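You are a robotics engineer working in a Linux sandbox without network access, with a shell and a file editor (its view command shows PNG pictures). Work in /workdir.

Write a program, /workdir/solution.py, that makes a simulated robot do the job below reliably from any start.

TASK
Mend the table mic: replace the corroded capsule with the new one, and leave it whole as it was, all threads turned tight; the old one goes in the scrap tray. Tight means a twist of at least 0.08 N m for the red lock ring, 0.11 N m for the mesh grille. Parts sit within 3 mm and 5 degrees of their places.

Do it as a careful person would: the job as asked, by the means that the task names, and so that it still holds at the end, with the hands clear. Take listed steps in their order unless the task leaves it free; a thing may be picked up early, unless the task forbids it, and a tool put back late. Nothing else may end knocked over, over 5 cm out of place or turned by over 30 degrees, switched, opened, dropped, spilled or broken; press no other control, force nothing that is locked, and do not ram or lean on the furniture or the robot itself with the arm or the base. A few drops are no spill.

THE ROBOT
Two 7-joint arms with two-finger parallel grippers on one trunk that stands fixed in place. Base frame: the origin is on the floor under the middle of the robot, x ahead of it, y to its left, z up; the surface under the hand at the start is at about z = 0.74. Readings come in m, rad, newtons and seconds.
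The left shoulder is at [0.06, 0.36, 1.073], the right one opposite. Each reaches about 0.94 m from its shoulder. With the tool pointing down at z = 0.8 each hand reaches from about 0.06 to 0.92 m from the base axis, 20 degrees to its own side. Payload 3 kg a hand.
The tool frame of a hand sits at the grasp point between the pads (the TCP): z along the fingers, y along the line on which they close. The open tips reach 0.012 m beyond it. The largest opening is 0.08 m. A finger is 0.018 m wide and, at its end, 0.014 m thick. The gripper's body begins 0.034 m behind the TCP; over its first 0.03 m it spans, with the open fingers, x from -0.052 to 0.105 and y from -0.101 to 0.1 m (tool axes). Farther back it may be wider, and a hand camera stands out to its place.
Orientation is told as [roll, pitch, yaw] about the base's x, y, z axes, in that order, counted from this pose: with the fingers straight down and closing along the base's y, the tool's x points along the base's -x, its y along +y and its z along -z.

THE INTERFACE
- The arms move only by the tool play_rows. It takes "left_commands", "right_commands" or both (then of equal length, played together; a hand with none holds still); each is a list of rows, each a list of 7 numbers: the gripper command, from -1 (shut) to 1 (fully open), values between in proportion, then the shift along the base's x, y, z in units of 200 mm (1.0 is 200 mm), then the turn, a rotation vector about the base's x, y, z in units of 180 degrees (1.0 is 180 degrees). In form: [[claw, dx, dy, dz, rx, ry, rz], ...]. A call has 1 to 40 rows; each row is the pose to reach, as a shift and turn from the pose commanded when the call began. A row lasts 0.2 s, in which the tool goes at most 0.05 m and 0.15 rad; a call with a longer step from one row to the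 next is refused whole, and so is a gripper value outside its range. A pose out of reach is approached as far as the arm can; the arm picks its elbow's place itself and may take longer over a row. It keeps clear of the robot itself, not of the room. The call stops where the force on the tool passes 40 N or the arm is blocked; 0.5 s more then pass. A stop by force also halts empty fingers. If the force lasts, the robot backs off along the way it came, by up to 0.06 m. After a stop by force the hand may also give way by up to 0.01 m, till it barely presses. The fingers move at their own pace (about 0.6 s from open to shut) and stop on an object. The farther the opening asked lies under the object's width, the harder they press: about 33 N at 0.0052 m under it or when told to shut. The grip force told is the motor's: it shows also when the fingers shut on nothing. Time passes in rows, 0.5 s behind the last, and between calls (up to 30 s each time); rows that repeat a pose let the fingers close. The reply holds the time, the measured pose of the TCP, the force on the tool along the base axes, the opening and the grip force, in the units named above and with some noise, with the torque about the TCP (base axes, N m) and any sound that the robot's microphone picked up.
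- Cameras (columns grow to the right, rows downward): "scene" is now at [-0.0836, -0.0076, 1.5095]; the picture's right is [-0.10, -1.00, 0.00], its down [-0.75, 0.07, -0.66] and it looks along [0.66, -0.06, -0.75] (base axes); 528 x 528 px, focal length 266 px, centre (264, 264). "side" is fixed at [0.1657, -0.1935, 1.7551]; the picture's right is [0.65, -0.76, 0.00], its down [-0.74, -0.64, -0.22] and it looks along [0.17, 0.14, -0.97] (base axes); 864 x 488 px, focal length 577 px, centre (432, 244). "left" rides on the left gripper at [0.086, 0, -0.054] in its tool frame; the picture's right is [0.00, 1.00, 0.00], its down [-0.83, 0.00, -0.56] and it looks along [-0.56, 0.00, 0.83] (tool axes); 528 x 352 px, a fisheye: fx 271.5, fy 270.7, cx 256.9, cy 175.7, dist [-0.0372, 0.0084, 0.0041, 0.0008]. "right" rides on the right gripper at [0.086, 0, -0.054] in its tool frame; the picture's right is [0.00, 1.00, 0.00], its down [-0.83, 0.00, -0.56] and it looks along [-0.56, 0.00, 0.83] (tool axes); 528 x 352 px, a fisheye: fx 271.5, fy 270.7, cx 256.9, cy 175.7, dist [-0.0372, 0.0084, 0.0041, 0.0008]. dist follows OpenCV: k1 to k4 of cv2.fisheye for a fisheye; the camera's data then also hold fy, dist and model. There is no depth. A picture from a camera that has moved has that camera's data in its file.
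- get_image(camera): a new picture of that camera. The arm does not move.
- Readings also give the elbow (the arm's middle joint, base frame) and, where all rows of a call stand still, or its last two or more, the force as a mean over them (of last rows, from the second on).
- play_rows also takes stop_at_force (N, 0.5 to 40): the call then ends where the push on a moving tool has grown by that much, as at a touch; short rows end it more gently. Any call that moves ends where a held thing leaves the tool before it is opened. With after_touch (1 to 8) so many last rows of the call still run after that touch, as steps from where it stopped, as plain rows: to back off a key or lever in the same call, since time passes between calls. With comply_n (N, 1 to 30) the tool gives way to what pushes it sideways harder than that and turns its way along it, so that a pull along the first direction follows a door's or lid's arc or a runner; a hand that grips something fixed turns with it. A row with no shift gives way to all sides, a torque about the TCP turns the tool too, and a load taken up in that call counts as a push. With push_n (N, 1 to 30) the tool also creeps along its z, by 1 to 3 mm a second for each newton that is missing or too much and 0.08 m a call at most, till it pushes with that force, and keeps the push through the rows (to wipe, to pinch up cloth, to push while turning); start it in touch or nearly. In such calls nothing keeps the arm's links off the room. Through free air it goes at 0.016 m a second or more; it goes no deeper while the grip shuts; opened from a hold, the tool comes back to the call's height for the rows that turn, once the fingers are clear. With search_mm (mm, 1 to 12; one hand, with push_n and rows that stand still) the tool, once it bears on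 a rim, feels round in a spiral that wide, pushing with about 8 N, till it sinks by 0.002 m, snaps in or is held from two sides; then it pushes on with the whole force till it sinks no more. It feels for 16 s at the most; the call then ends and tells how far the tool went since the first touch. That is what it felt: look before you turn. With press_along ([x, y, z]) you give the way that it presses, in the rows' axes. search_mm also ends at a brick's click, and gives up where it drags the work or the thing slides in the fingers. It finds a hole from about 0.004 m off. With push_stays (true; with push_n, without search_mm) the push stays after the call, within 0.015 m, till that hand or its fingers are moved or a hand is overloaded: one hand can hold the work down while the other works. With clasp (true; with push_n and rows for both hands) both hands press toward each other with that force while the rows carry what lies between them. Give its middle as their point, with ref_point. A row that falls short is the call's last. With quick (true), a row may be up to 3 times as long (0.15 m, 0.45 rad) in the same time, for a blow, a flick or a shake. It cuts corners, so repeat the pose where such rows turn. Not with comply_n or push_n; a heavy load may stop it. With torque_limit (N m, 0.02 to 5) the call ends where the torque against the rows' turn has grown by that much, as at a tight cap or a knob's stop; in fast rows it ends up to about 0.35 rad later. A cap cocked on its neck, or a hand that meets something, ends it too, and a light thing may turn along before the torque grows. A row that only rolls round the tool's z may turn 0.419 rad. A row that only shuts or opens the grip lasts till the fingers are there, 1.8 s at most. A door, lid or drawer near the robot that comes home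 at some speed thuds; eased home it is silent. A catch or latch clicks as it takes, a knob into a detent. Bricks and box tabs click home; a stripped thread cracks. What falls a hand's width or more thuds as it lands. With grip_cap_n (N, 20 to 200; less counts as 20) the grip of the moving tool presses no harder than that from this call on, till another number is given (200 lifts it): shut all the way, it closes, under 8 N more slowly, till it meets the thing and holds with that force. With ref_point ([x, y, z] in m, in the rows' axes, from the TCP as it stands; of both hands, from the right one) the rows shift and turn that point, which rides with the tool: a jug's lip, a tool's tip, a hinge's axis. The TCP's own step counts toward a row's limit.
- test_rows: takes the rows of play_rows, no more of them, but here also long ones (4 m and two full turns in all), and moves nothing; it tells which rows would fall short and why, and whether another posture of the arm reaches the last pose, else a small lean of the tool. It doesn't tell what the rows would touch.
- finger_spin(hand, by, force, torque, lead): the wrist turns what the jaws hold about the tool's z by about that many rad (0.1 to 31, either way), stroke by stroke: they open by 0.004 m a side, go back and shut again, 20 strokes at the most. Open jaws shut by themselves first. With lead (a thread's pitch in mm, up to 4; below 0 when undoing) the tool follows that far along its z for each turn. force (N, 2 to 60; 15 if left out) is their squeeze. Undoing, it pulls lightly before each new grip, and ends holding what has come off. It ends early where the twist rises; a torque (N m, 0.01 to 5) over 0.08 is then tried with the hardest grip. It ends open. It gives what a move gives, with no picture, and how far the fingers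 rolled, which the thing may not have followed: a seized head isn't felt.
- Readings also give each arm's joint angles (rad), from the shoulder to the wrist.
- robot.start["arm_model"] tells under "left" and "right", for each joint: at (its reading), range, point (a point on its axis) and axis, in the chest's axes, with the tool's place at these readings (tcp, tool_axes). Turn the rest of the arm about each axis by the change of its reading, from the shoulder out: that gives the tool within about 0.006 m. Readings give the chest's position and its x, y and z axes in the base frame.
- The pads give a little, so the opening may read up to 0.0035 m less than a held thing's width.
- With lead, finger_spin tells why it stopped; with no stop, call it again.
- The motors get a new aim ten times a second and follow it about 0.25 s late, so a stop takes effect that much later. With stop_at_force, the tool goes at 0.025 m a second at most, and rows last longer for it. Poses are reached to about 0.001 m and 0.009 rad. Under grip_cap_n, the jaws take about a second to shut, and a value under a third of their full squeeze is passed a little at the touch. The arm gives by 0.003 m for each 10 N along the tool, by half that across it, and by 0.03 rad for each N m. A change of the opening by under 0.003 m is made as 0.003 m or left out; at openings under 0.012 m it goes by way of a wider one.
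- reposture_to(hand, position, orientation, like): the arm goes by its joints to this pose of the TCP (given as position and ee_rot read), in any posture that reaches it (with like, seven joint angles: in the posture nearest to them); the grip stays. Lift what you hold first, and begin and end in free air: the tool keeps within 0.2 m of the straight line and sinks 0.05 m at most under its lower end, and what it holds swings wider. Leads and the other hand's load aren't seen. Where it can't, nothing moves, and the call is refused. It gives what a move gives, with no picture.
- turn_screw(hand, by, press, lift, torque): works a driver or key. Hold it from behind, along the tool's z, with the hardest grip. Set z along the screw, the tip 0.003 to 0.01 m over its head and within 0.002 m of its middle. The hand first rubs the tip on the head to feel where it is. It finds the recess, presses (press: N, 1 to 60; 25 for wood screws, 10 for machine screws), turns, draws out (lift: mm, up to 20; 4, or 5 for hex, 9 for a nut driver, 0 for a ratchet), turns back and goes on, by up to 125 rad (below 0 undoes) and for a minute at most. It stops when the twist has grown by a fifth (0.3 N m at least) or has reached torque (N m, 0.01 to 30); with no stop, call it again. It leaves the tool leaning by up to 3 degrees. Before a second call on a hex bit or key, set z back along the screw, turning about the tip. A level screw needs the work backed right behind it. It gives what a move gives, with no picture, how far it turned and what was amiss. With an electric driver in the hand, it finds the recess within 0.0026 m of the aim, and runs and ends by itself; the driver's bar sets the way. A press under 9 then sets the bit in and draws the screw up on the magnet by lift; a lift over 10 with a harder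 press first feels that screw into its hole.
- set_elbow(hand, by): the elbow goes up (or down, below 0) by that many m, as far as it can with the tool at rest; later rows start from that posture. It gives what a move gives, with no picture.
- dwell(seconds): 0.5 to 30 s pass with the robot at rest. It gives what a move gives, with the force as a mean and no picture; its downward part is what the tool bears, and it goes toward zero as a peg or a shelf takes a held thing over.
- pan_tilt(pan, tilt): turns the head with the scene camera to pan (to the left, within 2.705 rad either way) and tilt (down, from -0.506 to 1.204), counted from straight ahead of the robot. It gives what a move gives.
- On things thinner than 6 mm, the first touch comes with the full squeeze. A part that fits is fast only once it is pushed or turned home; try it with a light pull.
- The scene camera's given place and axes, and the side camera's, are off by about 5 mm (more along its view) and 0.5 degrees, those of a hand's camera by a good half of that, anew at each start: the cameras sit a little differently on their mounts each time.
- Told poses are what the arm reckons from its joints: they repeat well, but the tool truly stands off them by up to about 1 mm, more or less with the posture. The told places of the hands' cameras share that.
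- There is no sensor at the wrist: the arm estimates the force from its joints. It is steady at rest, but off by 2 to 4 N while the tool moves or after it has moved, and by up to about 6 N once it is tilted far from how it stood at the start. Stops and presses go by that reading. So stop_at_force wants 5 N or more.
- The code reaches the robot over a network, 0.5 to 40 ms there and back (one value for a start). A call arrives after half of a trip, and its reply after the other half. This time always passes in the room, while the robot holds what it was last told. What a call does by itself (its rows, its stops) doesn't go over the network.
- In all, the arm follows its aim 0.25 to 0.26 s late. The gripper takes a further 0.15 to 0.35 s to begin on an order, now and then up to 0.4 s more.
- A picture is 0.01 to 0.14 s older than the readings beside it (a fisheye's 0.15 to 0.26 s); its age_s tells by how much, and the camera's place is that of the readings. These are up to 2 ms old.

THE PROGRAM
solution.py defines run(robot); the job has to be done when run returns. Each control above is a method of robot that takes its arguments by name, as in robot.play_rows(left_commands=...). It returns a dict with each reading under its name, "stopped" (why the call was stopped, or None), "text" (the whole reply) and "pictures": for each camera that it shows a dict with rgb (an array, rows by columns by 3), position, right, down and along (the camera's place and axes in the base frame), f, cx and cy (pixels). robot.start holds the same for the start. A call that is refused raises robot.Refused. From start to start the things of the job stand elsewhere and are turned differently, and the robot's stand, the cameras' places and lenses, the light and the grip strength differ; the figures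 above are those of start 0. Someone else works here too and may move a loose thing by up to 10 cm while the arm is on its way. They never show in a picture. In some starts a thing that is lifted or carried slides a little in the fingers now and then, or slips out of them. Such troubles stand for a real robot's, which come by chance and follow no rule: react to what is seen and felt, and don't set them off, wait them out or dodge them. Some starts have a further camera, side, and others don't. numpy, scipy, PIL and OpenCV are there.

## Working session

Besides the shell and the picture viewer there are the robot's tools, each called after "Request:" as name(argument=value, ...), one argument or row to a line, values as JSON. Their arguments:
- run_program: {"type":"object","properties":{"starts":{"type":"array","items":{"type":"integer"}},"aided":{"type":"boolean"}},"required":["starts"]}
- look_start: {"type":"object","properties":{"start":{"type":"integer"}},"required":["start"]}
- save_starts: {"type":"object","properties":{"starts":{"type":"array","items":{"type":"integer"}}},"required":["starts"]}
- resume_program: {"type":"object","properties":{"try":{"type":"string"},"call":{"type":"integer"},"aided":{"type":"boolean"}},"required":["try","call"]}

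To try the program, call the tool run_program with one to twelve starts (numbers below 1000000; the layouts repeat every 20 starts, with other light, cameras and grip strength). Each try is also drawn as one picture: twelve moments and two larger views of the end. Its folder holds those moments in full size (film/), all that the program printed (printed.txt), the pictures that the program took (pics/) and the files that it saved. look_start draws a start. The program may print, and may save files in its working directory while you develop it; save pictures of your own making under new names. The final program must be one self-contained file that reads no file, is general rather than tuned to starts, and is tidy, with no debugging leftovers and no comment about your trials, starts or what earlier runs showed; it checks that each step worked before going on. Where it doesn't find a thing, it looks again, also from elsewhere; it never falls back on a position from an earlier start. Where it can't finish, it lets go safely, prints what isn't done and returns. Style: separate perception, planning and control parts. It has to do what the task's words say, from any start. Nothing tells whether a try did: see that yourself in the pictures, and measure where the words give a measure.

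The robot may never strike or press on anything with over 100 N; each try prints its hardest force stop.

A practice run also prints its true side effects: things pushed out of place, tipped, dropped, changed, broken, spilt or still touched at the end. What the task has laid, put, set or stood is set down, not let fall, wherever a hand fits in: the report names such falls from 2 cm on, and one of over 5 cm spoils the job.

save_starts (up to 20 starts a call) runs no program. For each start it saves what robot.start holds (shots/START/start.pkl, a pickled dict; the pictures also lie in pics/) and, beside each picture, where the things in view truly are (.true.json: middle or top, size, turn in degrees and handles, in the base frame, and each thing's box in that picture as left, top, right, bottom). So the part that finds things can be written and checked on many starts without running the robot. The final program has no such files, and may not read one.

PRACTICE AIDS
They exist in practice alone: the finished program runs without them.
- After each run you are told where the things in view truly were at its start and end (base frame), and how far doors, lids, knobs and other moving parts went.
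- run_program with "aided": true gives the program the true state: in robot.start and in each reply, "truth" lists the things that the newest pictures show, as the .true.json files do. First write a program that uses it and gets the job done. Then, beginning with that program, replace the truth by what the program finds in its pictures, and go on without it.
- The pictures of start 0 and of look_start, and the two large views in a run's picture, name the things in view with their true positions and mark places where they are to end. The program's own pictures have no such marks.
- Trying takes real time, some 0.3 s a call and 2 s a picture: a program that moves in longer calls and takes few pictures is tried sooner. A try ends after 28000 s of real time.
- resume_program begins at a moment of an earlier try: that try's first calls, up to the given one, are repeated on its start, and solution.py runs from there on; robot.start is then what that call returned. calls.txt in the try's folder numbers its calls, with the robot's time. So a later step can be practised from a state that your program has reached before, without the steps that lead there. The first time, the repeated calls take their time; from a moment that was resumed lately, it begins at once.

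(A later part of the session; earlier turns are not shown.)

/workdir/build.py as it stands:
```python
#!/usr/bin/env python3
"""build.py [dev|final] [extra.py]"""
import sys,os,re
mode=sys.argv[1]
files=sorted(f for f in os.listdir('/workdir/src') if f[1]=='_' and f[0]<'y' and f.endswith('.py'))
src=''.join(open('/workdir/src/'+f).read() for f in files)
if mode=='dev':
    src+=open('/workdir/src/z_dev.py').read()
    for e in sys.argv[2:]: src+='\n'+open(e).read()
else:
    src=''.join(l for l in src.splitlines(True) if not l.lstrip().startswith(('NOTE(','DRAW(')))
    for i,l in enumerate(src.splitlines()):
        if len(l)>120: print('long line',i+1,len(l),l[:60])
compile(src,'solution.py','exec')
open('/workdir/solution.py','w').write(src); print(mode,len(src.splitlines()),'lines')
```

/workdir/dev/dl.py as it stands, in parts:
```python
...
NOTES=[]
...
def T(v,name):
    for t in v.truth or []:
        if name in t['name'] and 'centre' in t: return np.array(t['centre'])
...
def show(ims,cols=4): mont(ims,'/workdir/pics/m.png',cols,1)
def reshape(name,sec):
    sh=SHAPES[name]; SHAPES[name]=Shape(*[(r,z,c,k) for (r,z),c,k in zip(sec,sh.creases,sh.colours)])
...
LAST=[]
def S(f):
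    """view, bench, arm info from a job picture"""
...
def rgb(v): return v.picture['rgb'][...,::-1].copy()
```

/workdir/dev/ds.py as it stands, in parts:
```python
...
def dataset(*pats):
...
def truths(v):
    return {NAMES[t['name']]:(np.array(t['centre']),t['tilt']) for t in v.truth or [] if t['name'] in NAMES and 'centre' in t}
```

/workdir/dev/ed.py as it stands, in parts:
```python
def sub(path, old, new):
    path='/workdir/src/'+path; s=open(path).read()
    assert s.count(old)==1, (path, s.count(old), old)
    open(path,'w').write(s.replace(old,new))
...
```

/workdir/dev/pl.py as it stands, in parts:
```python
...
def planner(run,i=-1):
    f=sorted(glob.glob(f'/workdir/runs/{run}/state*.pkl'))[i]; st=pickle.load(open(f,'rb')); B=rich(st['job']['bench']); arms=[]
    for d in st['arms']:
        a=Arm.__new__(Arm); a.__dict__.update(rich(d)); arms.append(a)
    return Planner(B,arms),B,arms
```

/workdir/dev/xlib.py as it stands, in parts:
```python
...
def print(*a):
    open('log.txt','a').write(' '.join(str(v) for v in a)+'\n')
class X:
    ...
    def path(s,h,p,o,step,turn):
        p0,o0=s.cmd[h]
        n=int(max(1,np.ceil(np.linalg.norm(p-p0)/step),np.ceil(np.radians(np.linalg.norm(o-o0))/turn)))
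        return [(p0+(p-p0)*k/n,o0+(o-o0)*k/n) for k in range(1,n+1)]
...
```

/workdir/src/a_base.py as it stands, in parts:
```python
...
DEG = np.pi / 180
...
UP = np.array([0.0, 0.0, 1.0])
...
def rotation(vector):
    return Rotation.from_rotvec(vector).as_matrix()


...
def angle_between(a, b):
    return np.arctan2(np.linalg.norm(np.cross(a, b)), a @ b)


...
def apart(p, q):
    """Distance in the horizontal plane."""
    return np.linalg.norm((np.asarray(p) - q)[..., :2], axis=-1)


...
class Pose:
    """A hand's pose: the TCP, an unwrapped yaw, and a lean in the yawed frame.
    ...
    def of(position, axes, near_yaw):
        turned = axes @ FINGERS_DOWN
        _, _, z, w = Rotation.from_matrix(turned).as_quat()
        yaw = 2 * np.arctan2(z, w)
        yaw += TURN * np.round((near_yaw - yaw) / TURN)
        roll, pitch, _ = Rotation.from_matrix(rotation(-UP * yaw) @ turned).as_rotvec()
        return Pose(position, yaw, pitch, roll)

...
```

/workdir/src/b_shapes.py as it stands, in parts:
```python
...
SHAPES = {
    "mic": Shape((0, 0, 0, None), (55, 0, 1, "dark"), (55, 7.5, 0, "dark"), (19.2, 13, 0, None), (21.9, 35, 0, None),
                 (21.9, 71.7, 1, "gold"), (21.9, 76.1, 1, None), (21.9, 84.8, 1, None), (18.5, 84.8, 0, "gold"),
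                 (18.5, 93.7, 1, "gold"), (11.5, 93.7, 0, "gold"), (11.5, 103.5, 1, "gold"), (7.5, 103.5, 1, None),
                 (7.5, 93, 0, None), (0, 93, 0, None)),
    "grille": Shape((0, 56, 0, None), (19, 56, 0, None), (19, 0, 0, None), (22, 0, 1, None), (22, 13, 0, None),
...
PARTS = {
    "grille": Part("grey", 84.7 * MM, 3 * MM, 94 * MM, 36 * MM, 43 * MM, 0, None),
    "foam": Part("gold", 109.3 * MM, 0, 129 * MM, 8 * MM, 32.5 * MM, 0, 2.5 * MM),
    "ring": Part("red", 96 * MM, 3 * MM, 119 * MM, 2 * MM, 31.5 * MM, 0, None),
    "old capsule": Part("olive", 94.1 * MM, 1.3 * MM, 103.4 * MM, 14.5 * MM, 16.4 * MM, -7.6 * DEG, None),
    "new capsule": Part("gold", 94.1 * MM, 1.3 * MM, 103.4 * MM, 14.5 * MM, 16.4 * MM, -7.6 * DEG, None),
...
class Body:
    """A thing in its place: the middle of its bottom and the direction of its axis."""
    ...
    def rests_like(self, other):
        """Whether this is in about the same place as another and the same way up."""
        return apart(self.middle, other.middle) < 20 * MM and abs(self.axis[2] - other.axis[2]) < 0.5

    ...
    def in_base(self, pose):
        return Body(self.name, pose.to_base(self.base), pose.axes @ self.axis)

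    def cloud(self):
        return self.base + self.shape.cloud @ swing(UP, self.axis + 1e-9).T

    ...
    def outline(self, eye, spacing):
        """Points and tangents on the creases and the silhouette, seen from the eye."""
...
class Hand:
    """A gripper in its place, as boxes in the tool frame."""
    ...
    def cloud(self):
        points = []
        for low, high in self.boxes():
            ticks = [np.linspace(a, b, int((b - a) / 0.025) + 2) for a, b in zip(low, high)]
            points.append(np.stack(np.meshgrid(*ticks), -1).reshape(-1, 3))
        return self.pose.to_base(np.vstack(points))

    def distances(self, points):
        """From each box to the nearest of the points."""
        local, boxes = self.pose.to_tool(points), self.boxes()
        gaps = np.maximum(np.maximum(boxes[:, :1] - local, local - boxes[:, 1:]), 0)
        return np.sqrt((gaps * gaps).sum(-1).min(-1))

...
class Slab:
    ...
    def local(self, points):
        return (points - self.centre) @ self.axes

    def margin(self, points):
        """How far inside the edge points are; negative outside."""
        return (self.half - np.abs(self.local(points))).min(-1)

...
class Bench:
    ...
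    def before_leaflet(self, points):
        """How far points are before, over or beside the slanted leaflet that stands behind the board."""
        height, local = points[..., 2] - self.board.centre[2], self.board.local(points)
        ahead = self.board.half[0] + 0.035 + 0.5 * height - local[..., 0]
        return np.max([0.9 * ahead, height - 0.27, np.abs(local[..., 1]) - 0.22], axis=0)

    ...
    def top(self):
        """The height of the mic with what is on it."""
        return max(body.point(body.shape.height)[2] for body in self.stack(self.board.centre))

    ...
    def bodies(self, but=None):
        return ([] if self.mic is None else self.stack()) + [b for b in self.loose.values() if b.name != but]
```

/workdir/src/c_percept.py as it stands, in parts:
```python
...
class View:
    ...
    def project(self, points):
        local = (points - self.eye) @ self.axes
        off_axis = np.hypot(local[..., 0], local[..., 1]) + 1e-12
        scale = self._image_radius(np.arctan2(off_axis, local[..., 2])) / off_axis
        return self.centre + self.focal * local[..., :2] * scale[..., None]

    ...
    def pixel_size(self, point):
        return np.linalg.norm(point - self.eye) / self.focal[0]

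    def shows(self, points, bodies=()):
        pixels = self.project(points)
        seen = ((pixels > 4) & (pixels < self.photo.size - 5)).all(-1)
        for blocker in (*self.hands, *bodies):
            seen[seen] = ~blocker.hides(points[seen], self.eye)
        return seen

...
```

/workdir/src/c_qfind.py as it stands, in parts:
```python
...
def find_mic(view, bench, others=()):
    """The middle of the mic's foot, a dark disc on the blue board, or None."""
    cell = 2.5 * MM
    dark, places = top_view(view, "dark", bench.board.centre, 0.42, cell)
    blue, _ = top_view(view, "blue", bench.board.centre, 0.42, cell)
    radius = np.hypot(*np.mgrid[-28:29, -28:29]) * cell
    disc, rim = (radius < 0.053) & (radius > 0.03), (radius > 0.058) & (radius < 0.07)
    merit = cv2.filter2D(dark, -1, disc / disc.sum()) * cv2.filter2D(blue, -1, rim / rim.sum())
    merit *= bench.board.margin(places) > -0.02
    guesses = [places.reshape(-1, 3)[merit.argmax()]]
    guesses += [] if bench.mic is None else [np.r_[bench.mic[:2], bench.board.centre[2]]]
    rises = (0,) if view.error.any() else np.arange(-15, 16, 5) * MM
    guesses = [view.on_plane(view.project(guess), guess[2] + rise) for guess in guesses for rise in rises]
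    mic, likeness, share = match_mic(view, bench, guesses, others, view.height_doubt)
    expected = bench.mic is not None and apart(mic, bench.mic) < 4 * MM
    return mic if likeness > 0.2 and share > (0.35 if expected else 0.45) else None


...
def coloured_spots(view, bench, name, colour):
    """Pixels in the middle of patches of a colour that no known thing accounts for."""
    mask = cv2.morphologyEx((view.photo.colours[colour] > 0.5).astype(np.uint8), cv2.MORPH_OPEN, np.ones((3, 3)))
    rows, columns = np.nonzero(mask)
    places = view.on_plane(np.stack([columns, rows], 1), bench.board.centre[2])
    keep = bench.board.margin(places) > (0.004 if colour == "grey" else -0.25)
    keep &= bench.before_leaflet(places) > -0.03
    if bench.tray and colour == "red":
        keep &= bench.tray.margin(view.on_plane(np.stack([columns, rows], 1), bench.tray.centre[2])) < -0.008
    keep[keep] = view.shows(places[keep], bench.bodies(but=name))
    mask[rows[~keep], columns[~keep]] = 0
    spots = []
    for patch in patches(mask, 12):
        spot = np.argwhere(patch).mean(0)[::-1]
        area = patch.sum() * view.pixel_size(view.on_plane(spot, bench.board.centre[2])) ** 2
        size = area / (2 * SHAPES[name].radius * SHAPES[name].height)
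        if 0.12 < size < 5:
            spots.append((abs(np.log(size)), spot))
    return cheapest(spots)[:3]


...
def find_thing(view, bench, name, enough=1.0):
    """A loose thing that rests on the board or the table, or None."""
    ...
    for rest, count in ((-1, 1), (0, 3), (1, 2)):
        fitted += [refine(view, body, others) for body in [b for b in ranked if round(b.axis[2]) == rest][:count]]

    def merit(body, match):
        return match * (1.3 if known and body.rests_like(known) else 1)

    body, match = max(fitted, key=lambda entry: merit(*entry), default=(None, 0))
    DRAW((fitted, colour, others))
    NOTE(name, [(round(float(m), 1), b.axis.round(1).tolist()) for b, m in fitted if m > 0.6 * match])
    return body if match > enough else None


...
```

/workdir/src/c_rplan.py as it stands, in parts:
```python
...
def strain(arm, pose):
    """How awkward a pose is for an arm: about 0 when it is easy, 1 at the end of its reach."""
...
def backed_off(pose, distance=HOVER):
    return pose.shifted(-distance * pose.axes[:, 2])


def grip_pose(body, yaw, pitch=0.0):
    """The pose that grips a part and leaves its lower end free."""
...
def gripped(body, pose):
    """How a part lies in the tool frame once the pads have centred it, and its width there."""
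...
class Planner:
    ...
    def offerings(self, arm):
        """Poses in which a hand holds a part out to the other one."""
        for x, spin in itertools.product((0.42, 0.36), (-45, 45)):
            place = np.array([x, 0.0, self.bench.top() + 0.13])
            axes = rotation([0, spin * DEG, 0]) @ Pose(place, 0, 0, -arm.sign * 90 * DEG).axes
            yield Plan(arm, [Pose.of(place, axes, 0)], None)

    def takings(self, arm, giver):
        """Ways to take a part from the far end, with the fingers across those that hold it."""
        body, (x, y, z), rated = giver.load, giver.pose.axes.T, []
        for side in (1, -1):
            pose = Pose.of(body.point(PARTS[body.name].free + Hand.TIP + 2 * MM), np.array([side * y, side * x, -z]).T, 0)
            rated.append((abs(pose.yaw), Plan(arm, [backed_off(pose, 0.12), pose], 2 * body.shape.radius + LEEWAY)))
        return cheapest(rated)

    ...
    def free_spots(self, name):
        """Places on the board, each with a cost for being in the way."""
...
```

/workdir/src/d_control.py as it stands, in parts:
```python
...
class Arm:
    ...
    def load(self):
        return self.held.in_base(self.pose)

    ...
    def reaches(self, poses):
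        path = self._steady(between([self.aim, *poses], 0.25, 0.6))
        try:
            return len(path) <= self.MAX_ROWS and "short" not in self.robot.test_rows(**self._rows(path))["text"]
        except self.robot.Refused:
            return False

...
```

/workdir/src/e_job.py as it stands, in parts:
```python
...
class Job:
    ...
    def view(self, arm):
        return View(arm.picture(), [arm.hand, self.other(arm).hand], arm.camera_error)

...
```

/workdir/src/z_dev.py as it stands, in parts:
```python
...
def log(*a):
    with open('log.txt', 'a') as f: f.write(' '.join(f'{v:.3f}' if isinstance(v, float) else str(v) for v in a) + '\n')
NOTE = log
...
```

```bash
cd /workdir; cat dev/dl.py dev/ds.py dev/cand.py dev/pl.py dev/mate.py dev/l2.sh dev/lg.sh dev/ed.py dev/res2.py; ls runs | tail -30; ls dev
```

```text
import sys,glob,pickle,os,json
src=''.join(open('/workdir/src/'+f).read() for f in sorted(os.listdir('/workdir/src')) if f[1]=='_' and f[0]<'y' and f.endswith('.py'))
exec(compile(src,'sol','exec'))
from mont import mont
NOTES=[]
def NOTE(*a): NOTES.append(a)
np.set_printoptions(suppress=True,precision=2,linewidth=200)
def hand_of(rep,side):
    ax=Rotation.from_euler('xyz',rep[side+'_ee_rot']).as_matrix()@FINGERS_DOWN
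    return Hand(Pose.of(rep[side+'_position'],ax,0),rep[side+'_width'])
def V(f,e=np.zeros(6)):
    f=sorted(glob.glob('/workdir/runs/'+f+'*.pkl'))[0]; d=pickle.load(open(f,'rb'))
    v=View(d['pic'],[hand_of(d['reply'],s) for s in ('left','right')] if 'scene' not in f else [],e); v.truth=d['truth']; v.file=f; v.reply=d['reply']; return v
def T(v,name):
    for t in v.truth or []:
        if name in t['name'] and 'centre' in t: return np.array(t['centre'])
def overlay(v,bodies,size=400,focus=None,pad=8):
    P=[v.outline(b,bodies) for b in bodies]; uv=v.project(np.vstack([p[0] for p in P])); n=np.vstack([p[1] for p in P])
    f=uv if focus is None else v.project(focus.outline(v.eye,0.002)[0])
    if not len(uv): return np.zeros((size,size,3),np.uint8)
    off,w=v.photo.nearest_edges(uv,n,1.5); c=(f.max(0)+f.min(0))/2; R=(f.max(0)-f.min(0)).max()/2+pad; k=size/2/R
    M=np.array([[k,0,size/2-k*c[0]],[0,k,size/2-k*c[1]]]); im=v.picture['rgb'][...,::-1]/255.; im=im/np.percentile(im,99)
    im=cv2.warpAffine((255*np.clip(im,0,1)**0.7).astype(np.uint8),M,(size,size),flags=cv2.INTER_CUBIC)
    for p,o,ww in zip(uv,off,w): cv2.circle(im,tuple(np.round((p-c)*k+size/2).astype(int)),1,(0,255,0) if ww>0.2 and abs(o)<0.8 else (0,0,255),-1)
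    return im
def show(ims,cols=4): mont(ims,'/workdir/pics/m.png',cols,1)
def reshape(name,sec):
    sh=SHAPES[name]; SHAPES[name]=Shape(*[(r,z,c,k) for (r,z),c,k in zip(sec,sh.creases,sh.colours)])
def profile_fit(name,scenes,groups,reach=2,sig=0.6):
    """groups: list of (coord, [corner indices]) that move together; scenes: (view,bodies)"""
    sh=SHAPES[name]; J=[];r=[];W=[]
    for v,bodies in scenes:
        bodies=[Body(b.name,b.base,b.axis) for b in bodies]
        for b in bodies:
            if b.name!=name: continue
            P,n=v.outline(b,bodies)
            if not len(P): continue
            uv=v.project(P); off,w=v.photo.nearest_edges(uv,n,reach); rz=np.stack(b.polar(P),1)
            A=sh.section[:-1]; D=np.diff(sh.section,axis=0); t=np.clip(((rz[:,None]-A)*D).sum(2)/((D*D).sum(1)+1e-15),0,1)
            i=np.linalg.norm(A+t[...,None]*D-rz[:,None],axis=2).argmin(1); t=t[np.arange(len(i)),i]
            out=unit(P-b.base-rz[:,1:]*b.axis); g=[((v.project(P+d*1e-5)-uv)*n).sum(1)/1e-2 for d in (out,b.axis)]
            J.append(np.stack([g[c]*(np.isin(i,ix)*(1-t)+np.isin(i+1,ix)*t) for c,ix in groups],1)); r.append(-off); W.append(w)
    J=np.vstack(J);r=np.concatenate(r);W=np.concatenate(W);d=np.zeros(len(groups))
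    for it in range(8):
        w=W/(1+((r+J@d)/0.6)**2)**2; H=J.T@(J*w[:,None]); d=-np.linalg.solve(H/10+np.eye(len(d))/sig**2,J.T@(w*r)/10)
    sec=sh.section/MM
    for (c,ix),dd in zip(groups,d): sec[ix,c]+=dd
    reshape(name,sec); return sec
def DRAW(s): LAST.append(s)
LAST=[]
def S(f):
    """view, bench, arm info from a job picture"""
    f=sorted(glob.glob('/workdir/runs/'+f+'*.pkl'))[0]; d=pickle.load(open(f,'rb')); st=d['state']; side='left' if f.endswith('left.pkl') else 'right'
    B=Bench(Slab(*st['board'])); B.tray=st['tray'] and Slab(*st['tray']); B.mic=st['mic']; B.mounted=st['mounted']; B.loose={k:Body(k,*v) for k,v in st['loose'].items()}
    hands={}
    for s in ('left','right'):
        h=hand_of(d['reply'],s); hands[s]=Hand(h.pose.shifted(-st['arms'][s]['pos']),h.opening)
    a=st['arms'][side]; pic={**d['pic'],'position':d['pic']['position']-a['pos']}
    v=View(pic,[hands[side],hands['left' if side=='right' else 'right']],a['cam']); v.truth=d['truth']; v.file=f
    v.load=a['held'] and Body(*a['held']).in_base(hands[side].pose)
    return v,B
def rgb(v): return v.picture['rgb'][...,::-1].copy()
"""dataset of job pictures with carried-forward truth"""
import sys; sys.path.insert(0,'/workdir/dev')
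from dl import *
NAMES={'new capsule':'new capsule','corroded capsule':'old capsule','mesh grille':'grille','yellow foam liner':'foam','red lock ring':'ring'}
def dataset(*pats):
    out=[]
    for p in pats:
        for run in sorted(glob.glob('/workdir/runs/'+p+'*')):
            for f in sorted(glob.glob(run+'/x*.pkl')):
                if 'scene' in f: continue
                d=pickle.load(open(f,'rb')); st=d['state']
                if not st or st['mic'] is None or not all(a['cam'].any() for a in st['arms'].values()): continue
                out.append(f[len('/workdir/runs/'):-4])
    return out
def truths(v):
    return {NAMES[t['name']]:(np.array(t['centre']),t['tilt']) for t in v.truth or [] if t['name'] in NAMES and 'centre' in t}
import sys; sys.path.insert(0,'/workdir/dev')
from ds import *
def one(a):
    f,tr=a
    v,B=S(f); out=[]
    held={x['held'][0] for x in pickle.load(open(v.file,'rb'))['state']['arms'].values() if x['held']}
    if v.load: v.hands.append(v.load)
    for name in PARTS:
        if name in B.mounted or name in held or name not in tr: continue
        if tr[name][0][2]>0.8 and name in B.loose: continue
        keep=dict(B.loose); B.loose={k:b for k,b in keep.items() if k!=name}
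        del LAST[:]; find_thing(v,B,name); B.loose=keep
        c,tilt=tr[name]; vis=v.shows(Body(name,c-UP*SHAPES[name].height/2).cloud(),B.bodies(but=name)).mean()
        cs=[]
        for b,l,s in (LAST[0][0] if LAST else []):
            cs.append((l,s,v.spill(b,LAST[0][1]),v.shows(b.cloud(),LAST[0][2]).mean(),v.pixel_size(b.middle)*1000,np.linalg.norm(b.middle-c)*1000,np.degrees(angle_between(b.axis,UP))-tilt))
        out.append((f,name,vis,v.pixel_size(c)*1000,np.array(cs).reshape(-1,7)))
    return out
if __name__=='__main__':
    from multiprocessing import Pool
    jobs=[]; run=None
    for f in dataset(*sys.argv[1:]):
        if f[:12]!=run: run=f[:12]; tr={}
        d=pickle.load(open('/workdir/runs/'+f+'.pkl','rb')); v=type('v',(),{'truth':d['truth']}); tr={**tr,**truths(v)}; jobs.append((f,tr))
    with Pool(2) as p: R=sum(p.map(one,jobs,4),[])
    pickle.dump(R,open('/tmp/cand.pkl','wb')); print(len(jobs),len(R))
"""offline job from a state file"""
import sys; sys.path.insert(0,'/workdir/dev')
from dl import *
def rich(o):
    if isinstance(o, tuple) and o and isinstance(o[0], str) and o[0] == 'obj':
        c = globals()[o[1]]; x = c.__new__(c); x.__dict__.update({k: rich(v) for k, v in o[2].items()}); return x
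    if isinstance(o, tuple) and o and isinstance(o[0], str) and o[0] == 'body': return Body(*o[1:])
    if isinstance(o, dict): return {k: rich(v) for k, v in o.items()}
    return o
def planner(run,i=-1):
    f=sorted(glob.glob(f'/workdir/runs/{run}/state*.pkl'))[i]; st=pickle.load(open(f,'rb')); B=rich(st['job']['bench']); arms=[]
    for d in st['arms']:
        a=Arm.__new__(Arm); a.__dict__.update(rich(d)); arms.append(a)
    return Planner(B,arms),B,arms
import sys; sys.path.insert(0,'/workdir/dev')
from dl import *
import time
def mate(run,k):
    v,B=S('%s/x%03d'%(run,k)); w,_=S('%s/x%03d'%(run,k+1))
    del NOTES[:]; del LAST[:]
    res=measure_mating(v,w,B,v.hands[0].pose,v.load)
    return v,w,B,res
def pairs(run):
    L=open(f'/workdir/runs/{run}/log.txt').read().split('\n'); P=[(int(l[1:].split()[0]),int(l.split()[2][1:])) for l in L if ' pic x' in l and l.startswith('#')]
    return [k for (n,k),(m,_) in zip(P,P[1:]) if m==n+1]
def one(a):
    run,k=a
    v,B=S('%s/x%03d'%(run,k))
    if not v.load: return None
    t0=time.process_time(); v,w,B,res=mate(run,k); dt=time.process_time()-t0
    name={'new capsule':'new capsule'}.get(v.load.name,v.load.name)
    t=T(w,name); t=T(v,name) if t is None else t; m=T(w,'table mic')
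    mi=' '.join(f'{n[1]:.2f}/{n[2]:.2f}' for n in NOTES if n[0]=='mic'); ma=[n for n in NOTES if n[0]=='mating']
    s=f'{run[4:]} {k} {v.load.name[:7]:7} mic {mi} '+(f'L {ma[0][1]:.2f} sh {ma[0][2]} dm {ma[0][4].round(1)}' if ma else '')
    if res and t is not None and m is not None:
        tl=[x['tilt'] for x in w.truth+v.truth if name in x['name']][0]
        s+=f' err {((res[1].middle-res[0]-(t-np.r_[m[:2],0.749]))*1000).round(1)} tilt {np.degrees(angle_between(res[1].axis,UP)):.1f}/{tl}'
    elif not res: s+=' NONE'
    return s+f' {dt:.1f}s'
if __name__=='__main__':
    if len(sys.argv)==3 and sys.argv[2].isdigit():
        run,k=sys.argv[1],int(sys.argv[2])
        v,w,B,res=mate(run,k)
        for n in NOTES: print(n)
        sc=[s[0] for s in LAST] if LAST else [(v,B.stack()+[v.load],()),(w,B.stack()+[v.load],())]
        ims=[]
        for view,bodies,_ in sc: ims+=[np.hstack([overlay(view,bodies,420,focus=bodies[-1],pad=40),cv2.resize(rgb(view),(630,420))])]
        show(ims,1)
    else:
        from multiprocessing import Pool
        jobs=[(os.path.basename(d),k) for p in sys.argv[1:] for d in sorted(glob.glob('/workdir/runs/'+p+'*')) for k in pairs(os.path.basename(d))]
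        with Pool(4) as p:
            for s in p.map(one,jobs):
                if s: print(s)
#!/bin/bash
# l2.sh run k before after : lines round the k-th setback
n=$(grep -n '!!!!!' /workdir/runs/$1/log.txt | sed -n "$2p" | cut -d: -f1)
sed -n "$((n-$3)),$((n+$4))p" /workdir/runs/$1/log.txt | grep -v "^nest\|^mic" | sed "s/; the commanded pose.*//; s/{'stop_at_force': 7.0}/SF/; s/F \[[^]]*\] Tz [^ ]*//; s/(left hand)://; s/(right hand)://; s/the force on the tool changed by as much as was asked/force/" | cut -c1-${5:-150}
#!/bin/bash
# lg.sh run from to : compact log lines
sed -n "$2,$3p" /workdir/runs/$1/log.txt | grep -v "^nest 0\|^mic 0\|^foam 0\|^grille 0\|^ring 0\|^old capsule 0\|^new capsule 0" | sed "s/; the commanded pose.*//; s/{'stop_at_force': 7.0}/SF/; s/the force on the tool changed by as much as was asked/force/; s/(left hand)://; s/(right hand)://" | cut -c1-${4:-170}
def sub(path, old, new):
    path='/workdir/src/'+path; s=open(path).read()
    assert s.count(old)==1, (path, s.count(old), old)
    open(path,'w').write(s.replace(old,new))
def block(path, start, end, new):
    path='/workdir/src/'+path; s=open(path).read()
    assert s.count(start)==1, (s.count(start), start)
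    i=s.index(start); j=s.index(end,i+1) if end else len(s)
    open(path,'w').write(s[:i]+new+s[j:])
RESUME='/workdir/runs/017_start102/state0284.pkl'
013_start2
014_start100
014_start101
014_start103
014_start106
014_start107
014_start114
015_start102
016_start102
017_start102
018_start102
019_start102
020_start120
020_start121
020_start123
020_start126
020_start129
020_start135
021_start142
021_start144
021_start145
021_start147
021_start148
021_start150
021_start151
021_start152
021_start153
021_start154
021_start156
021_start157
cal_100_left.npy
cal_100_right.npy
cal_101_left.npy
cal_101_right.npy
cal_103_left.npy
cal_103_right.npy
cal_107_left.npy
cal_107_right.npy
cal_114_left.npy
cal_114_right.npy
cam2.npy
cand.py
dl.py
ds.py
e1.py
e10.py
e11.py
e2.py
e3.py
e4.py
e5.py
e6.py
e7.py
e8.py
e9.py
ed.py
fit0.py
fit1.py
inh.py
inject.py
l2.sh
lay.py
lg.sh
mate.py
mont.py
pl.py
prof.py
res1.py
res2.py
t1.py
t2.py
t3.py
t4.py
tq.sh
xlib.py
```

```bash
cd /workdir; cp -r src src_bak3; cat > dev/fm.py <<'EOF'
import sys; sys.path.insert(0,'/workdir/dev')
from ds import *
def one(f):
    v,B=S(f); m=T(v,'table mic')
    if m is None: return None
    foot=np.r_[m[:2],0.749]
    vis=v.shows(Body('mic',foot).cloud()).mean()
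    others=[v.load] if v.load else []
    del NOTES[:]; r=find_mic(v,B,others); n=NOTES[-1]
    return f,vis,v.pixel_size(foot)*1000,n[1],n[2],None if r is None else apart(r,foot)*1000
if __name__=='__main__':
    from multiprocessing import Pool
    with Pool(2) as p: R=[r for r in p.map(one,dataset(*sys.argv[1:]),8) if r]
    ok=[r for r in R if r[5] is not None]
    print(len(R),'found',len(ok),'lik pct',np.percentile([r[3] for r in ok],[0,2,10,50]),'share',np.percentile([r[4] for r in ok],[0,2,10,50]),'err',np.percentile([r[5] for r in ok],[50,90,99,100]))
    for r in R:
        if (r[5] is None and r[1]>0.6) or (r[5] or 0)>4: print(r[0],np.round([x if x is not None else -1 for x in r[1:]],2))
EOF
time python3 dev/fm.py 021_ | head -70
```

```text
645 found 550 lik pct [0.26 0.4  0.46 0.52] share [0.47 0.57 0.63 0.72] err [  1.33   2.41  10.43 329.42]
021_start144/x020_left [0.03 0.86 0.39 0.87 9.38]
021_start145/x022_left [0.02 0.85 0.35 0.64 7.16]
021_start145/x032_right [0.41 0.43 0.46 0.66 4.42]
021_start147/x020_left [0.02 0.81 0.36 1.   9.75]
021_start147/x029_right [ 0.45  0.95  0.44  0.6  17.77]
021_start147/x067_left [ 1.    1.3   0.59  0.39 -1.  ]
021_start147/x090_left [ 1.    1.3   0.59  0.37 -1.  ]
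021_start150/x023_left [0.12 1.15 0.48 0.62 5.87]
021_start150/x029_right [0.08 0.81 0.55 0.85 9.53]
021_start151/x015_left [  0.     1.1    0.26   0.94 329.42]
021_start151/x019_left [ 0.03  1.58  0.43  0.92 12.41]
021_start152/x022_left [0.06 0.76 0.42 0.76 8.85]
021_start153/x029_left [ 0.59  0.93  0.44  0.57 10.05]
021_start153/x043_left [0.45 1.23 0.54 0.7  4.3 ]
021_start153/x049_left [0.17 0.77 0.46 0.7  4.1 ]
021_start153/x050_left [ 0.04  0.93  0.31  0.58 13.48]
021_start154/x023_left [ 0.02  1.21  0.41  0.47 10.79]
021_start154/x056_left [0.08 0.72 0.51 0.55 4.09]
021_start157/x074_left [ 0.03  1.52  0.3   0.5  16.38]
real	0m44.029s
user	1m25.094s
sys	0m1.180s
```

```bash
cd /workdir; cat > dev/cand.py <<'EOF'
import sys; sys.path.insert(0,'/workdir/dev')
from ds import *
def one(a):
    f,tr=a
    v,B=S(f); out=[]
    held={x['held'][0] for x in pickle.load(open(v.file,'rb'))['state']['arms'].values() if x['held']}
    if v.load: v.hands.append(v.load)
    for name in PARTS:
        if name in B.mounted or name in held or name not in tr: continue
        if tr[name][0][2]>0.8 and name in B.loose: continue
        keep=dict(B.loose); B.loose={k:b for k,b in keep.items() if k!=name}
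        del LAST[:]; find_thing(v,B,name); B.loose=keep
        c,tilt=tr[name]; vis=v.shows(Body(name,c-UP*SHAPES[name].height/2).cloud(),B.bodies(but=name)).mean()
        cs=[]
        for b,m in (LAST[0][0] if LAST else []):
            cs.append((m,np.linalg.norm(b.middle-c)*1000,np.degrees(angle_between(b.axis,UP))-tilt))
        out.append((f,name,vis,v.pixel_size(c)*1000,tilt,np.array(cs).reshape(-1,3)))
    return out
def report(R):
    for name in PARTS:
        rs=[r for r in R if r[1]==name]; good=[];bad=[];miss=[];rest=[]
        for f,_,vis,px,tilt,cs in rs:
            b=cs[cs[:,0].argmax()] if len(cs) else (0,0,0)
            if b[0]>1 and b[1]>15: bad.append((f[4:],round(b[0],1),round(b[1])))
            elif b[0]>1 and abs(b[2])>40: rest.append((f[4:],round(b[0],1),round(px,2),tilt,round(b[2])))
            elif b[0]>1: good.append(b[0])
            elif vis>0.85 and px<1.1: miss.append((f[4:],round(b[0],1),round(px,2),tilt))
        print(name,len(rs),'good',len(good),np.percentile(good,[5,50]).round(1) if good else '','FALSE',len(bad),bad[:6],'REST',len(rest),rest[:8],'MISS',len(miss),miss[:8],sep=' ')
if __name__=='__main__':
    from multiprocessing import Pool
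    jobs=[]; run=None
    for f in dataset(*sys.argv[1:]):
        if f[:12]!=run: run=f[:12]; tr={}
        d=pickle.load(open('/workdir/runs/'+f+'.pkl','rb')); v=type('v',(),{'truth':d['truth']}); tr={**tr,**truths(v)}; jobs.append((f,tr))
    with Pool(2) as p: R=sum(p.map(one,jobs,4),[])
    pickle.dump(R,open('/tmp/cand.pkl','wb')); print(len(jobs),len(R)); report(R)
EOF
time python3 dev/cand.py 021_ | sed 's/np.float[0-9]*//g; s/start//g' | cut -c1-1100
```

```text
657 1795
grille 521 good 189 [1.1 1.8] FALSE 124 [('142/x021_left', (1.8), 23), ('142/x022_left', (1.0), 251), ('142/x024_left', (1.3), 149), ('142/x032_left', (1.1), 483), ('142/x034_left', (1.6), 501), ('142/x035_left', (1.4), 500)] REST 9 [('147/x070_right', (1.0), (1.83), 162, -162), ('147/x077_right', (1.4), (1.67), 162, -162), ('147/x114_left', (1.3), (1.43), 163, -73), ('147/x118_left', (1.1), (1.3), 163, -163), ('147/x125_left', (1.5), (1.41), 163, -163), ('148/x038_left', (1.5), (0.84), 0, 180), ('153/x018_left', (1.0), (1.1), 0, 180), ('153/x043_left', (1.3), (0.66), 0, 90)] MISS 18 [('142/x016_left', (0.9), (0.56), 0), ('142/x030_right', (0.6), (0.91), 0), ('142/x031_right', (0.6), (0.9), 0), ('142/x033_right', (0.9), (0.91), 0), ('142/x055_left', (0.9), (0.56), 0), ('145/x034_left', (0.7), (1.04), 0), ('145/x036_left', (0.8), (1.04), 0), ('145/x037_left', (0.7), (1.03), 0)]
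foam 322 good 178 [1.3 1.8] FALSE 0 [] REST 3 [('144/x059_left', (1.8), (1.4), 0, 90), ('152/x027_left', (1.6), (1.25), 0, 90), ('152/x039_left', (1.6), (1.25), 0, 90)] MISS 0 []
ring 213 good 87 [1.4 2.2] FALSE 0 [] REST 8 [('142/x030_right', (1.5), (1.63), 0, 180), ('144/x048_right', (1.1), (1.69), 0, 180), ('147/x034_right', (1.4), (1.52), 0, 180), ('148/x030_right', (1.3), (1.42), 0, 180), ('148/x031_right', (1.3), (1.41), 0, 180), ('152/x032_right', (1.2), (1.59), 0, 180), ('152/x033_right', (1.3), (1.59), 0, 180), ('152/x035_right', (1.0), (1.61), 0, 180)] MISS 0 []
old capsule 448 good 107 [1.1 1.4] FALSE 18 [('144/x063_right', (1.4), 234), ('144/x064_right', (1.0), 47), ('145/x036_left', (1.1), 754), ('145/x056_right', (1.1), 50), ('147/x046_right', (1.3), 229), ('147/x054_right', (1.2), 231)] REST 1 [('147/x073_left', (2.0), (1.22), 0, 180)] MISS 1 [('152/x030_left', (0.7), (0.53), 0)]
new capsule 291 good 155 [1.2 1.9] FALSE 0 [] REST 0 [] MISS 9 [('150/x043_right', 0, (0.55), 180), ('150/x044_right', 0, (0.56), 180), ('150/x045_right', 0, (0.56), 180), ('150/x046_right', 0, (0.56), 180), ('157/x035_left', (0.3), (0.51), 98), ('157/x040_left', (0.3), (0.51), 98), ('157/x045_left', (0.3), (0.52), 98), ('157/x050_left', (0.3), (0.52), 98)]
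real	5m49.214s
user	11m28.582s
sys	0m3.121s
```

```bash
cd /workdir; cat > /tmp/a.py <<'EOF'
import sys; sys.path.insert(0,'/workdir/dev')
from ds import *
R=pickle.load(open('/tmp/cand.pkl','rb'))
name=sys.argv[1]; L=[]
for f,n,vis,px,tilt,cs in R:
    if n!=name or not len(cs): continue
    b=cs[cs[:,0].argmax()]
    if b[0]>1 and b[1]>15: L.append((f,vis,px,b[0],b[1]))
print(len(L),sum(l[1]>0.85 for l in L), np.percentile([l[3] for l in L],[10,50,90,100]))
ims=[]
for f,vis,px,m,e in L[::max(1,len(L)//16)][:16]:
    v,B=S(f); B.loose.pop(name,None)
    if v.load: v.hands.append(v.load)
    b=find_thing(v,B,name); im=rgb(v)
    if b:
        for p in v.project(v.outline(b,[b])[0]): cv2.circle(im,tuple(np.round(p).astype(int)),1,(0,0,255),-1)
    cv2.putText(im,f'{f[9:]} {m:.1f} v{vis:.1f}',(5,20),0,0.7,(0,255,255),2); ims.append(cv2.resize(im,(396,264)))
show(ims,4)
EOF
python3 /tmp/a.py grille
```

```text
124 65 [1.07 1.29 1.88 2.52]
```

View /workdir/pics/m.png

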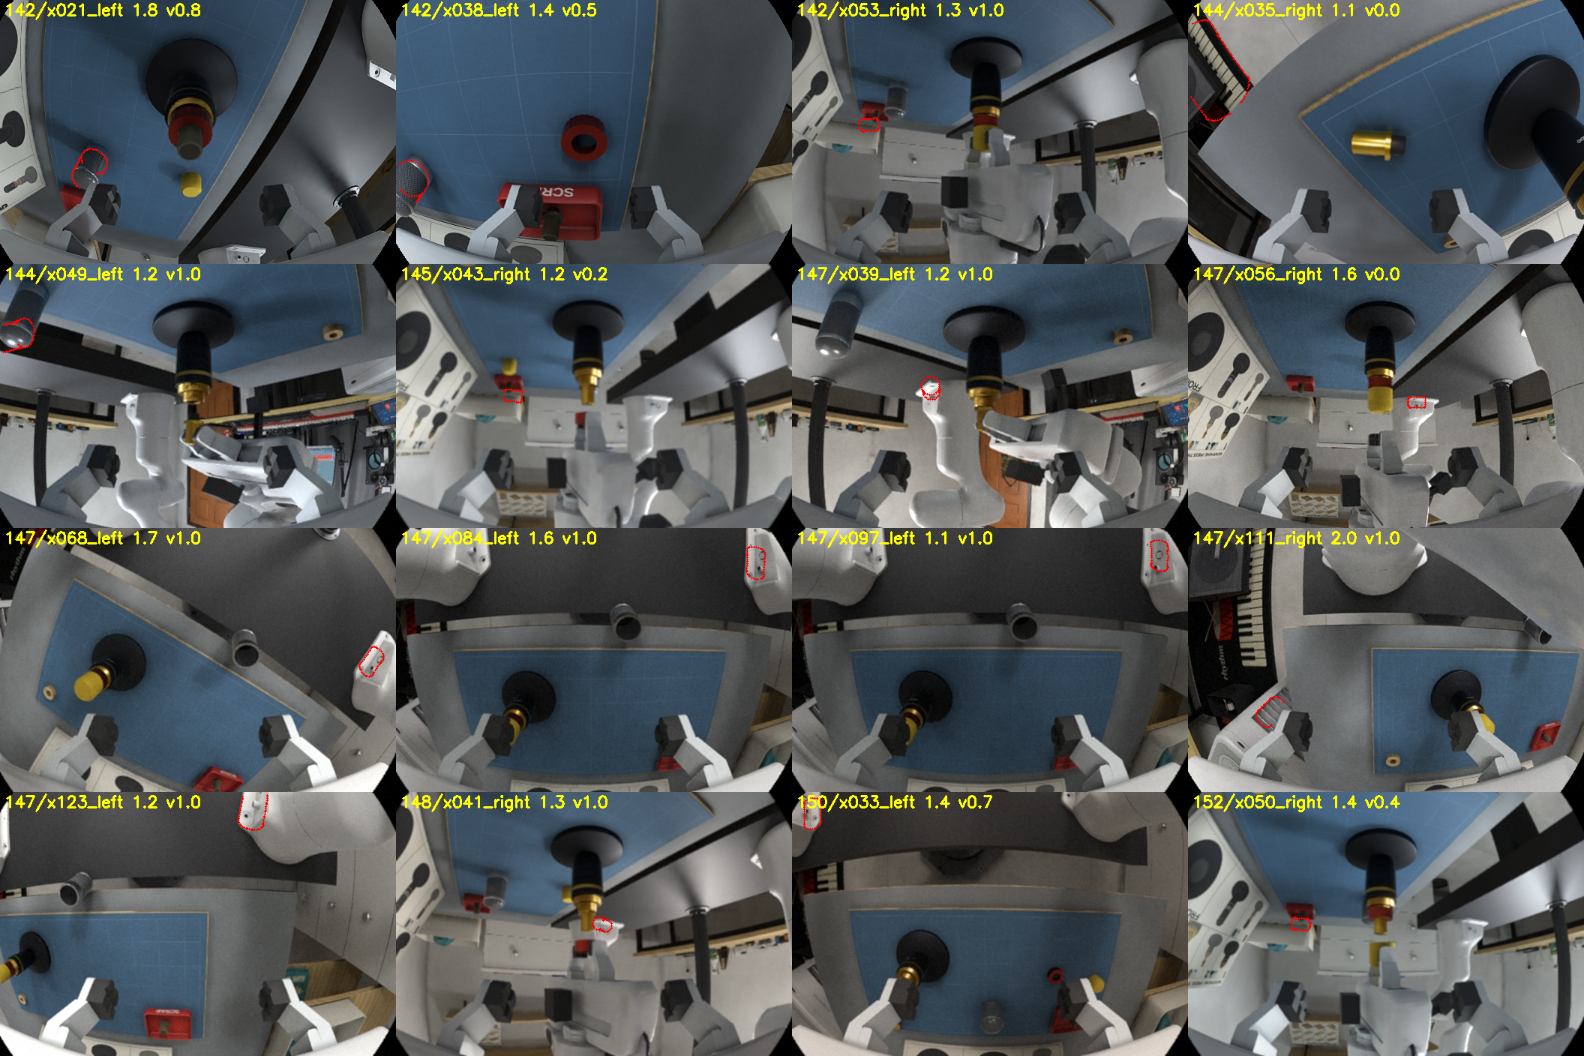

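```bash
cd /workdir; cat > /tmp/p7.py <<'EOF'
import sys; sys.path.insert(0,'/workdir/dev')
from ed import *
sub('c_qfind.py','''    keep = bench.board.margin(places) > (0.004 if colour == "grey" else -0.25)
    keep &= bench.before_leaflet(places) > -0.03
''','''    keep = bench.board.margin(places) > {"grey": 0.004, "mesh": -0.07, "olive": -0.07}.get(colour, -0.25)
    keep &= (bench.before_leaflet(places) > -0.03) & (bench.board.local(places)[:, 0] > -bench.board.half[0] - 0.07)
''')
sub('c_qfind.py','''    def merit(body, match):
        return match * (1.3 if known and body.rests_like(known) else 1)

    body, match = max(fitted, key=lambda entry: merit(*entry), default=(None, 0))
''','''    merits = [match * (1.4 if known and body.rests_like(known) else 1) for body, match in fitted]
''')
sub('c_qfind.py','''    NOTE(name, [(round(float(m), 1), b.axis.round(1).tolist()) for b, m in fitted if m > 0.6 * match])
    return body if match > enough else None
''','''    NOTE(name, [(round(float(m), 1), b.axis.round(1).tolist()) for b, m in fitted if m > 0.5 * max(merits)])
    return fitted[np.argmax(merits)][0] if fitted and max(merits) > enough else None
''')
sub('c_qfind.py','''    return mic if likeness > 0.2 and share > (0.35 if expected else 0.45) else None
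''','''    in_sight = view.shows(Body("mic", mic).cloud()).mean() > 0.25
    return mic if in_sight and likeness > 0.2 and share > (0.35 if expected else 0.45) else None
''')
EOF
python3 /tmp/p7.py; cat > /tmp/a.py <<'EOF'
import sys; sys.path.insert(0,'/workdir/dev')
from pl import *
P,B,arms=planner('021_start142',4)
print(B.mounted,B.loose.keys(),B.top())
for name in ('grille','foam','ring','new capsule'):
    print(name,[ (round(c,2),(s-B.mic)[:2].round(2).tolist()) for c,s in P.free_spots(name)[:4]])
for giver in arms:
    taker=arms[1] if giver is arms[0] else arms[0]
    for name in ('grille','foam','ring','new capsule'):
        b=Body(name,[0.4,0,0.8],-UP); g=grip_pose(b,0.0); held,w=gripped(b,g)
        for plan in P.offerings(giver):
            pose=plan.poses[0]
            G=type('G',(),dict(load=held.in_base(pose),pose=pose))
            out=[]
            for t in P.takings(taker,G):
                p=t.poses[-1]; h2,w2=gripped(G.load,p)
                d=Hand(p,t.opening).distances(Hand(pose,w).cloud()).min()
                out.append((np.degrees(p.angles).round().tolist(),round(strain(taker,p),2),round(np.linalg.det(p.axes),2),round(d*1000,1),h2.axis.round(1).tolist(),(h2.base*1000).round().tolist()))
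            print(giver.side,name,np.degrees(pose.angles).round(),round(strain(giver,pose),2),out[0], out[1][:2])
            if name!='grille': break
EOF
python3 /tmp/a.py | sed 's/np.float[0-9]*//g'
```

```text
['old capsule', 'ring'] dict_keys(['new capsule', 'nest', 'grille', 'foam']) 0.8774504619552699
grille [((4.37), [0.0, 0.36]), ((4.54), [0.03, 0.36]), ((4.66), [0.0, 0.34]), ((4.76), [-0.02, 0.36])]
foam [((1.74), [0.03, 0.36]), ((1.75), [0.06, 0.36]), ((1.86), [0.03, 0.34]), ((1.91), [0.0, 0.36])]
ring [((1.74), [0.03, 0.36]), ((1.75), [0.06, 0.36]), ((1.86), [0.03, 0.34]), ((1.91), [0.0, 0.36])]
new capsule [((2.82), [-0.02, 0.36]), ((2.91), [-0.05, 0.36]), ((2.95), [0.0, 0.36]), ((3.07), [-0.02, 0.34])]
left grille [-45. -64. -64.] 1.6 ([-45.0, 64.0, 64.0], (1.5), (1.0), (25.1), [-0.0, -0.0, -1.0], [0.0, 0.0, 50.0]) ([135.0, -64.0, -64.0], (1.5))
left grille [ 45.  64. -64.] 1.6 ([45.0, -64.0, 64.0], (1.5), (1.0), (25.1), [0.0, -0.0, -1.0], [-0.0, 0.0, 50.0]) ([-135.0, 64.0, -64.0], (1.5))
left grille [-45. -64. -64.] 1.71 ([-45.0, 64.0, 64.0], (1.6), (1.0), (25.1), [-0.0, -0.0, -1.0], [0.0, 0.0, 50.0]) ([135.0, -64.0, -64.0], (1.6))
left grille [ 45.  64. -64.] 1.71 ([45.0, -64.0, 64.0], (1.6), (1.0), (25.1), [0.0, -0.0, -1.0], [-0.0, 0.0, 50.0]) ([-135.0, 64.0, -64.0], (1.6))
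left foam [-45. -64. -64.] 1.6 ([-45.0, 64.0, 64.0], (1.54), (1.0), (16.6), [-0.0, -0.0, -1.0], [0.0, 0.0, 22.0]) ([135.0, -64.0, -64.0], (1.54))
left ring [-45. -64. -64.] 1.6 ([-45.0, 64.0, 64.0], (1.54), (1.0), (16.3), [-0.0, -0.0, -1.0], [0.0, 0.0, 16.0]) ([135.0, -64.0, -64.0], (1.54))
left new capsule [-45. -64. -64.] 1.6 ([-45.0, 64.0, 64.0], (1.52), (1.0), (10.0), [-0.0, -0.0, -1.0], [0.0, 0.0, 29.0]) ([135.0, -64.0, -64.0], (1.52))
right grille [ 45. -64.  64.] 1.6 ([45.0, 64.0, -64.0], (1.5), (1.0), (25.1), [0.0, 0.0, -1.0], [-0.0, -0.0, 50.0]) ([-135.0, -64.0, 64.0], (1.5))
right grille [-45.  64.  64.] 1.6 ([-45.0, -64.0, -64.0], (1.5), (1.0), (25.1), [-0.0, 0.0, -1.0], [0.0, -0.0, 50.0]) ([135.0, 64.0, 64.0], (1.5))
right grille [ 45. -64.  64.] 1.71 ([45.0, 64.0, -64.0], (1.6), (1.0), (25.1), [0.0, 0.0, -1.0], [-0.0, -0.0, 50.0]) ([-135.0, -64.0, 64.0], (1.6))
right grille [-45.  64.  64.] 1.71 ([-45.0, -64.0, -64.0], (1.6), (1.0), (25.1), [-0.0, 0.0, -1.0], [0.0, -0.0, 50.0]) ([135.0, 64.0, 64.0], (1.6))
right foam [ 45. -64.  64.] 1.6 ([45.0, 64.0, -64.0], (1.54), (1.0), (16.6), [0.0, 0.0, -1.0], [-0.0, -0.0, 22.0]) ([-135.0, -64.0, 64.0], (1.54))
right ring [ 45. -64.  64.] 1.6 ([45.0, 64.0, -64.0], (1.54), (1.0), (16.3), [0.0, 0.0, -1.0], [-0.0, -0.0, 16.0]) ([-135.0, -64.0, 64.0], (1.54))
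right new capsule [ 45. -64.  64.] 1.6 ([45.0, 64.0, -64.0], (1.52), (1.0), (10.0), [0.0, 0.0, -1.0], [-0.0, -0.0, 29.0]) ([-135.0, -64.0, 64.0], (1.52))
```

```bash
cd /workdir; grep -n '=====\|!!!!!\|T new' runs/021_start150/log.txt | tail -32 | cut -c1-150; ls runs/021_start150/state*; head -5 runs/021_start150/calls.txt; ls runs/021_start150 | head -20
```

```text
1:===== find_bench []
2:===== calibrate ['right']
6:      T new capsule [0.479, -0.105, 0.76] yaw -49.0 tilt 98
29:===== calibrate ['left']
52:===== take_off ['grille']
94:===== take_off ['foam']
130:===== take_off ['ring']
176:===== take_off ['old capsule']
210:===== put_on ['new capsule']
223:!!!!! the new capsule slipped out of the fingers
227:===== search ['new capsule']
230:      T new capsule [0.551, -0.086, 0.76] yaw 68.0 tilt 98
255:===== put_on ['new capsule']
270:      T new capsule [0.326, 0.139, 0.886] yaw 176.0 tilt 97
282:      T new capsule [0.326, 0.139, 0.76] yaw 176.0 tilt 98
294:!!!!! the new capsule slipped out of the fingers
298:===== search ['new capsule']
301:      T new capsule [0.325, 0.156, 0.767] yaw 153.0 tilt 180
317:===== put_on ['new capsule']
330:!!!!! the fingers did not close on the new capsule
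334:===== put_on ['new capsule']
346:!!!!! the fingers did not close on the new capsule
350:===== put_on ['new capsule']
362:!!!!! the fingers did not close on the new capsule
366:===== put_on ['new capsule']
378:!!!!! the fingers did not close on the new capsule
runs/021_start150/state0000.pkl
runs/021_start150/state0020.pkl
runs/021_start150/state0040.pkl
runs/021_start150/state0073.pkl
runs/021_start150/state0099.pkl
runs/021_start150/state0135.pkl
runs/021_start150/state0158.pkl
runs/021_start150/state0176.pkl
runs/021_start150/state0194.pkl
runs/021_start150/state0229.pkl
runs/021_start150/state0238.pkl
runs/021_start150/state0253.pkl
runs/021_start150/state0266.pkl
runs/021_start150/state0279.pkl
1 0.1 s test_rows
2 2.9 s play_rows
3 2.9 s test_rows
4 6.0 s play_rows
5 6.0 s get_image
calls.txt
film
film.png
log.txt
pics
printed.txt
solution.py
state0000.pkl
state0020.pkl
state0040.pkl
state0073.pkl
state0099.pkl
state0135.pkl
state0158.pkl
state0176.pkl
state0194.pkl
state0229.pkl
state0238.pkl
state0253.pkl
state0266.pkl
```

```bash
cd /workdir; cat > dev/res3.py <<'EOF'
RESUME='/workdir/runs/021_start150/state0229.pkl'
def PATCH(job):
    job.unsure, job.lost_at = set(), {}
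    r=job.robot._r
    for arm in job.arms:
        log('at',arm.aim.position,arm.aim.angles, arm.is_home)
        for x,z,head in itertools.product((0.36,0.45,0.55),(1.0,),(90,70,50)):
            row=[]
            for spin in (-135,-90,-45,0,45,90,135):
                place=np.array([x,0,z])
                axes=rotation(UP*arm.sign*(90-head)*DEG)@rotation([0,spin*DEG,0])@Pose(place,0,0,-arm.sign*90*DEG).axes
                pose=Pose.of(place,axes,0)
                row.append((spin,int(arm.reaches([backed_off(pose,0.12),pose])),round(float(strain(arm,pose)),1)))
            log(arm.side,x,z,head,row)
    job.run=lambda:None
EOF
python3 build.py dev dev/res3.py
```

```text
dev 2028 lines
```

Request:
resume_program(
  try="021_start150",
  call=229,
  aided=true,
)

```text
start 150: the program ran to its end; ended at 364 s after 126 calls; force stops 0; side effects: none; picture: runs/022_start150/film.png
truly, at the start (base frame, m): new capsule middle [0.479, -0.105, 0.76], turned -49.0 degrees; mesh grille middle [0.37, 0.005, 0.868], turned -90.0 degrees; scrap tray top [0.525, 0.335, 0.753], turned -90.0 degrees; scrap tray middle [0.525, 0.335, 0.76], turned -90.0 degrees; microphone leaflet middle [0.725, 0.125, 0.873], turned -90.0 degrees; blue project board middle [0.43, 0.125, 0.75], turned -90.0 degrees; table mic middle [0.37, 0.005, 0.8], turned -90.0 degrees
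truly, at the end (base frame, m): yellow foam liner middle [0.433, 0.369, 0.764], turned -90.0 degrees; new capsule middle [0.325, 0.156, 0.767], turned 153.0 degrees; red lock ring middle [0.407, 0.267, 0.756], turned -38.0 degrees; mesh grille middle [0.487, 0.14, 0.783], turned -38.0 degrees; corroded capsule middle [0.53, 0.337, 0.771], turned -88.0 degrees; scrap tray top [0.525, 0.335, 0.753], turned -90.0 degrees; scrap tray middle [0.525, 0.335, 0.76], turned -90.0 degrees; cooler power button middle [0.639, -0.613, 0.76], slid to -0.0 (shut 0.0, open 0.001); cooler speed button middle [0.668, -0.581, 0.76], slid to -0.0 (shut 0.0, open 0.001); cooler cool button middle [0.698, -0.55, 0.76], slid to -0.0 (shut 0.0, open 0.001)
truly, parts that move: cooler power button slides from 0 (shut) to 1 (open) mm: -0 at the start, -0 to -0 on the way, -0 at the end; cooler speed button slides from 0 (shut) to 1 (open) mm: -0 at the start, -0 to -0 on the way, -0 at the end; cooler cool button slides from 0 (shut) to 1 (open) mm: -0 at the start, -0 to -0 on the way, -0 at the end; cooler swing button slides from 0 (shut) to 1 (open) mm: -0 at the start, -0 to -0 on the way, -0 at the end
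```

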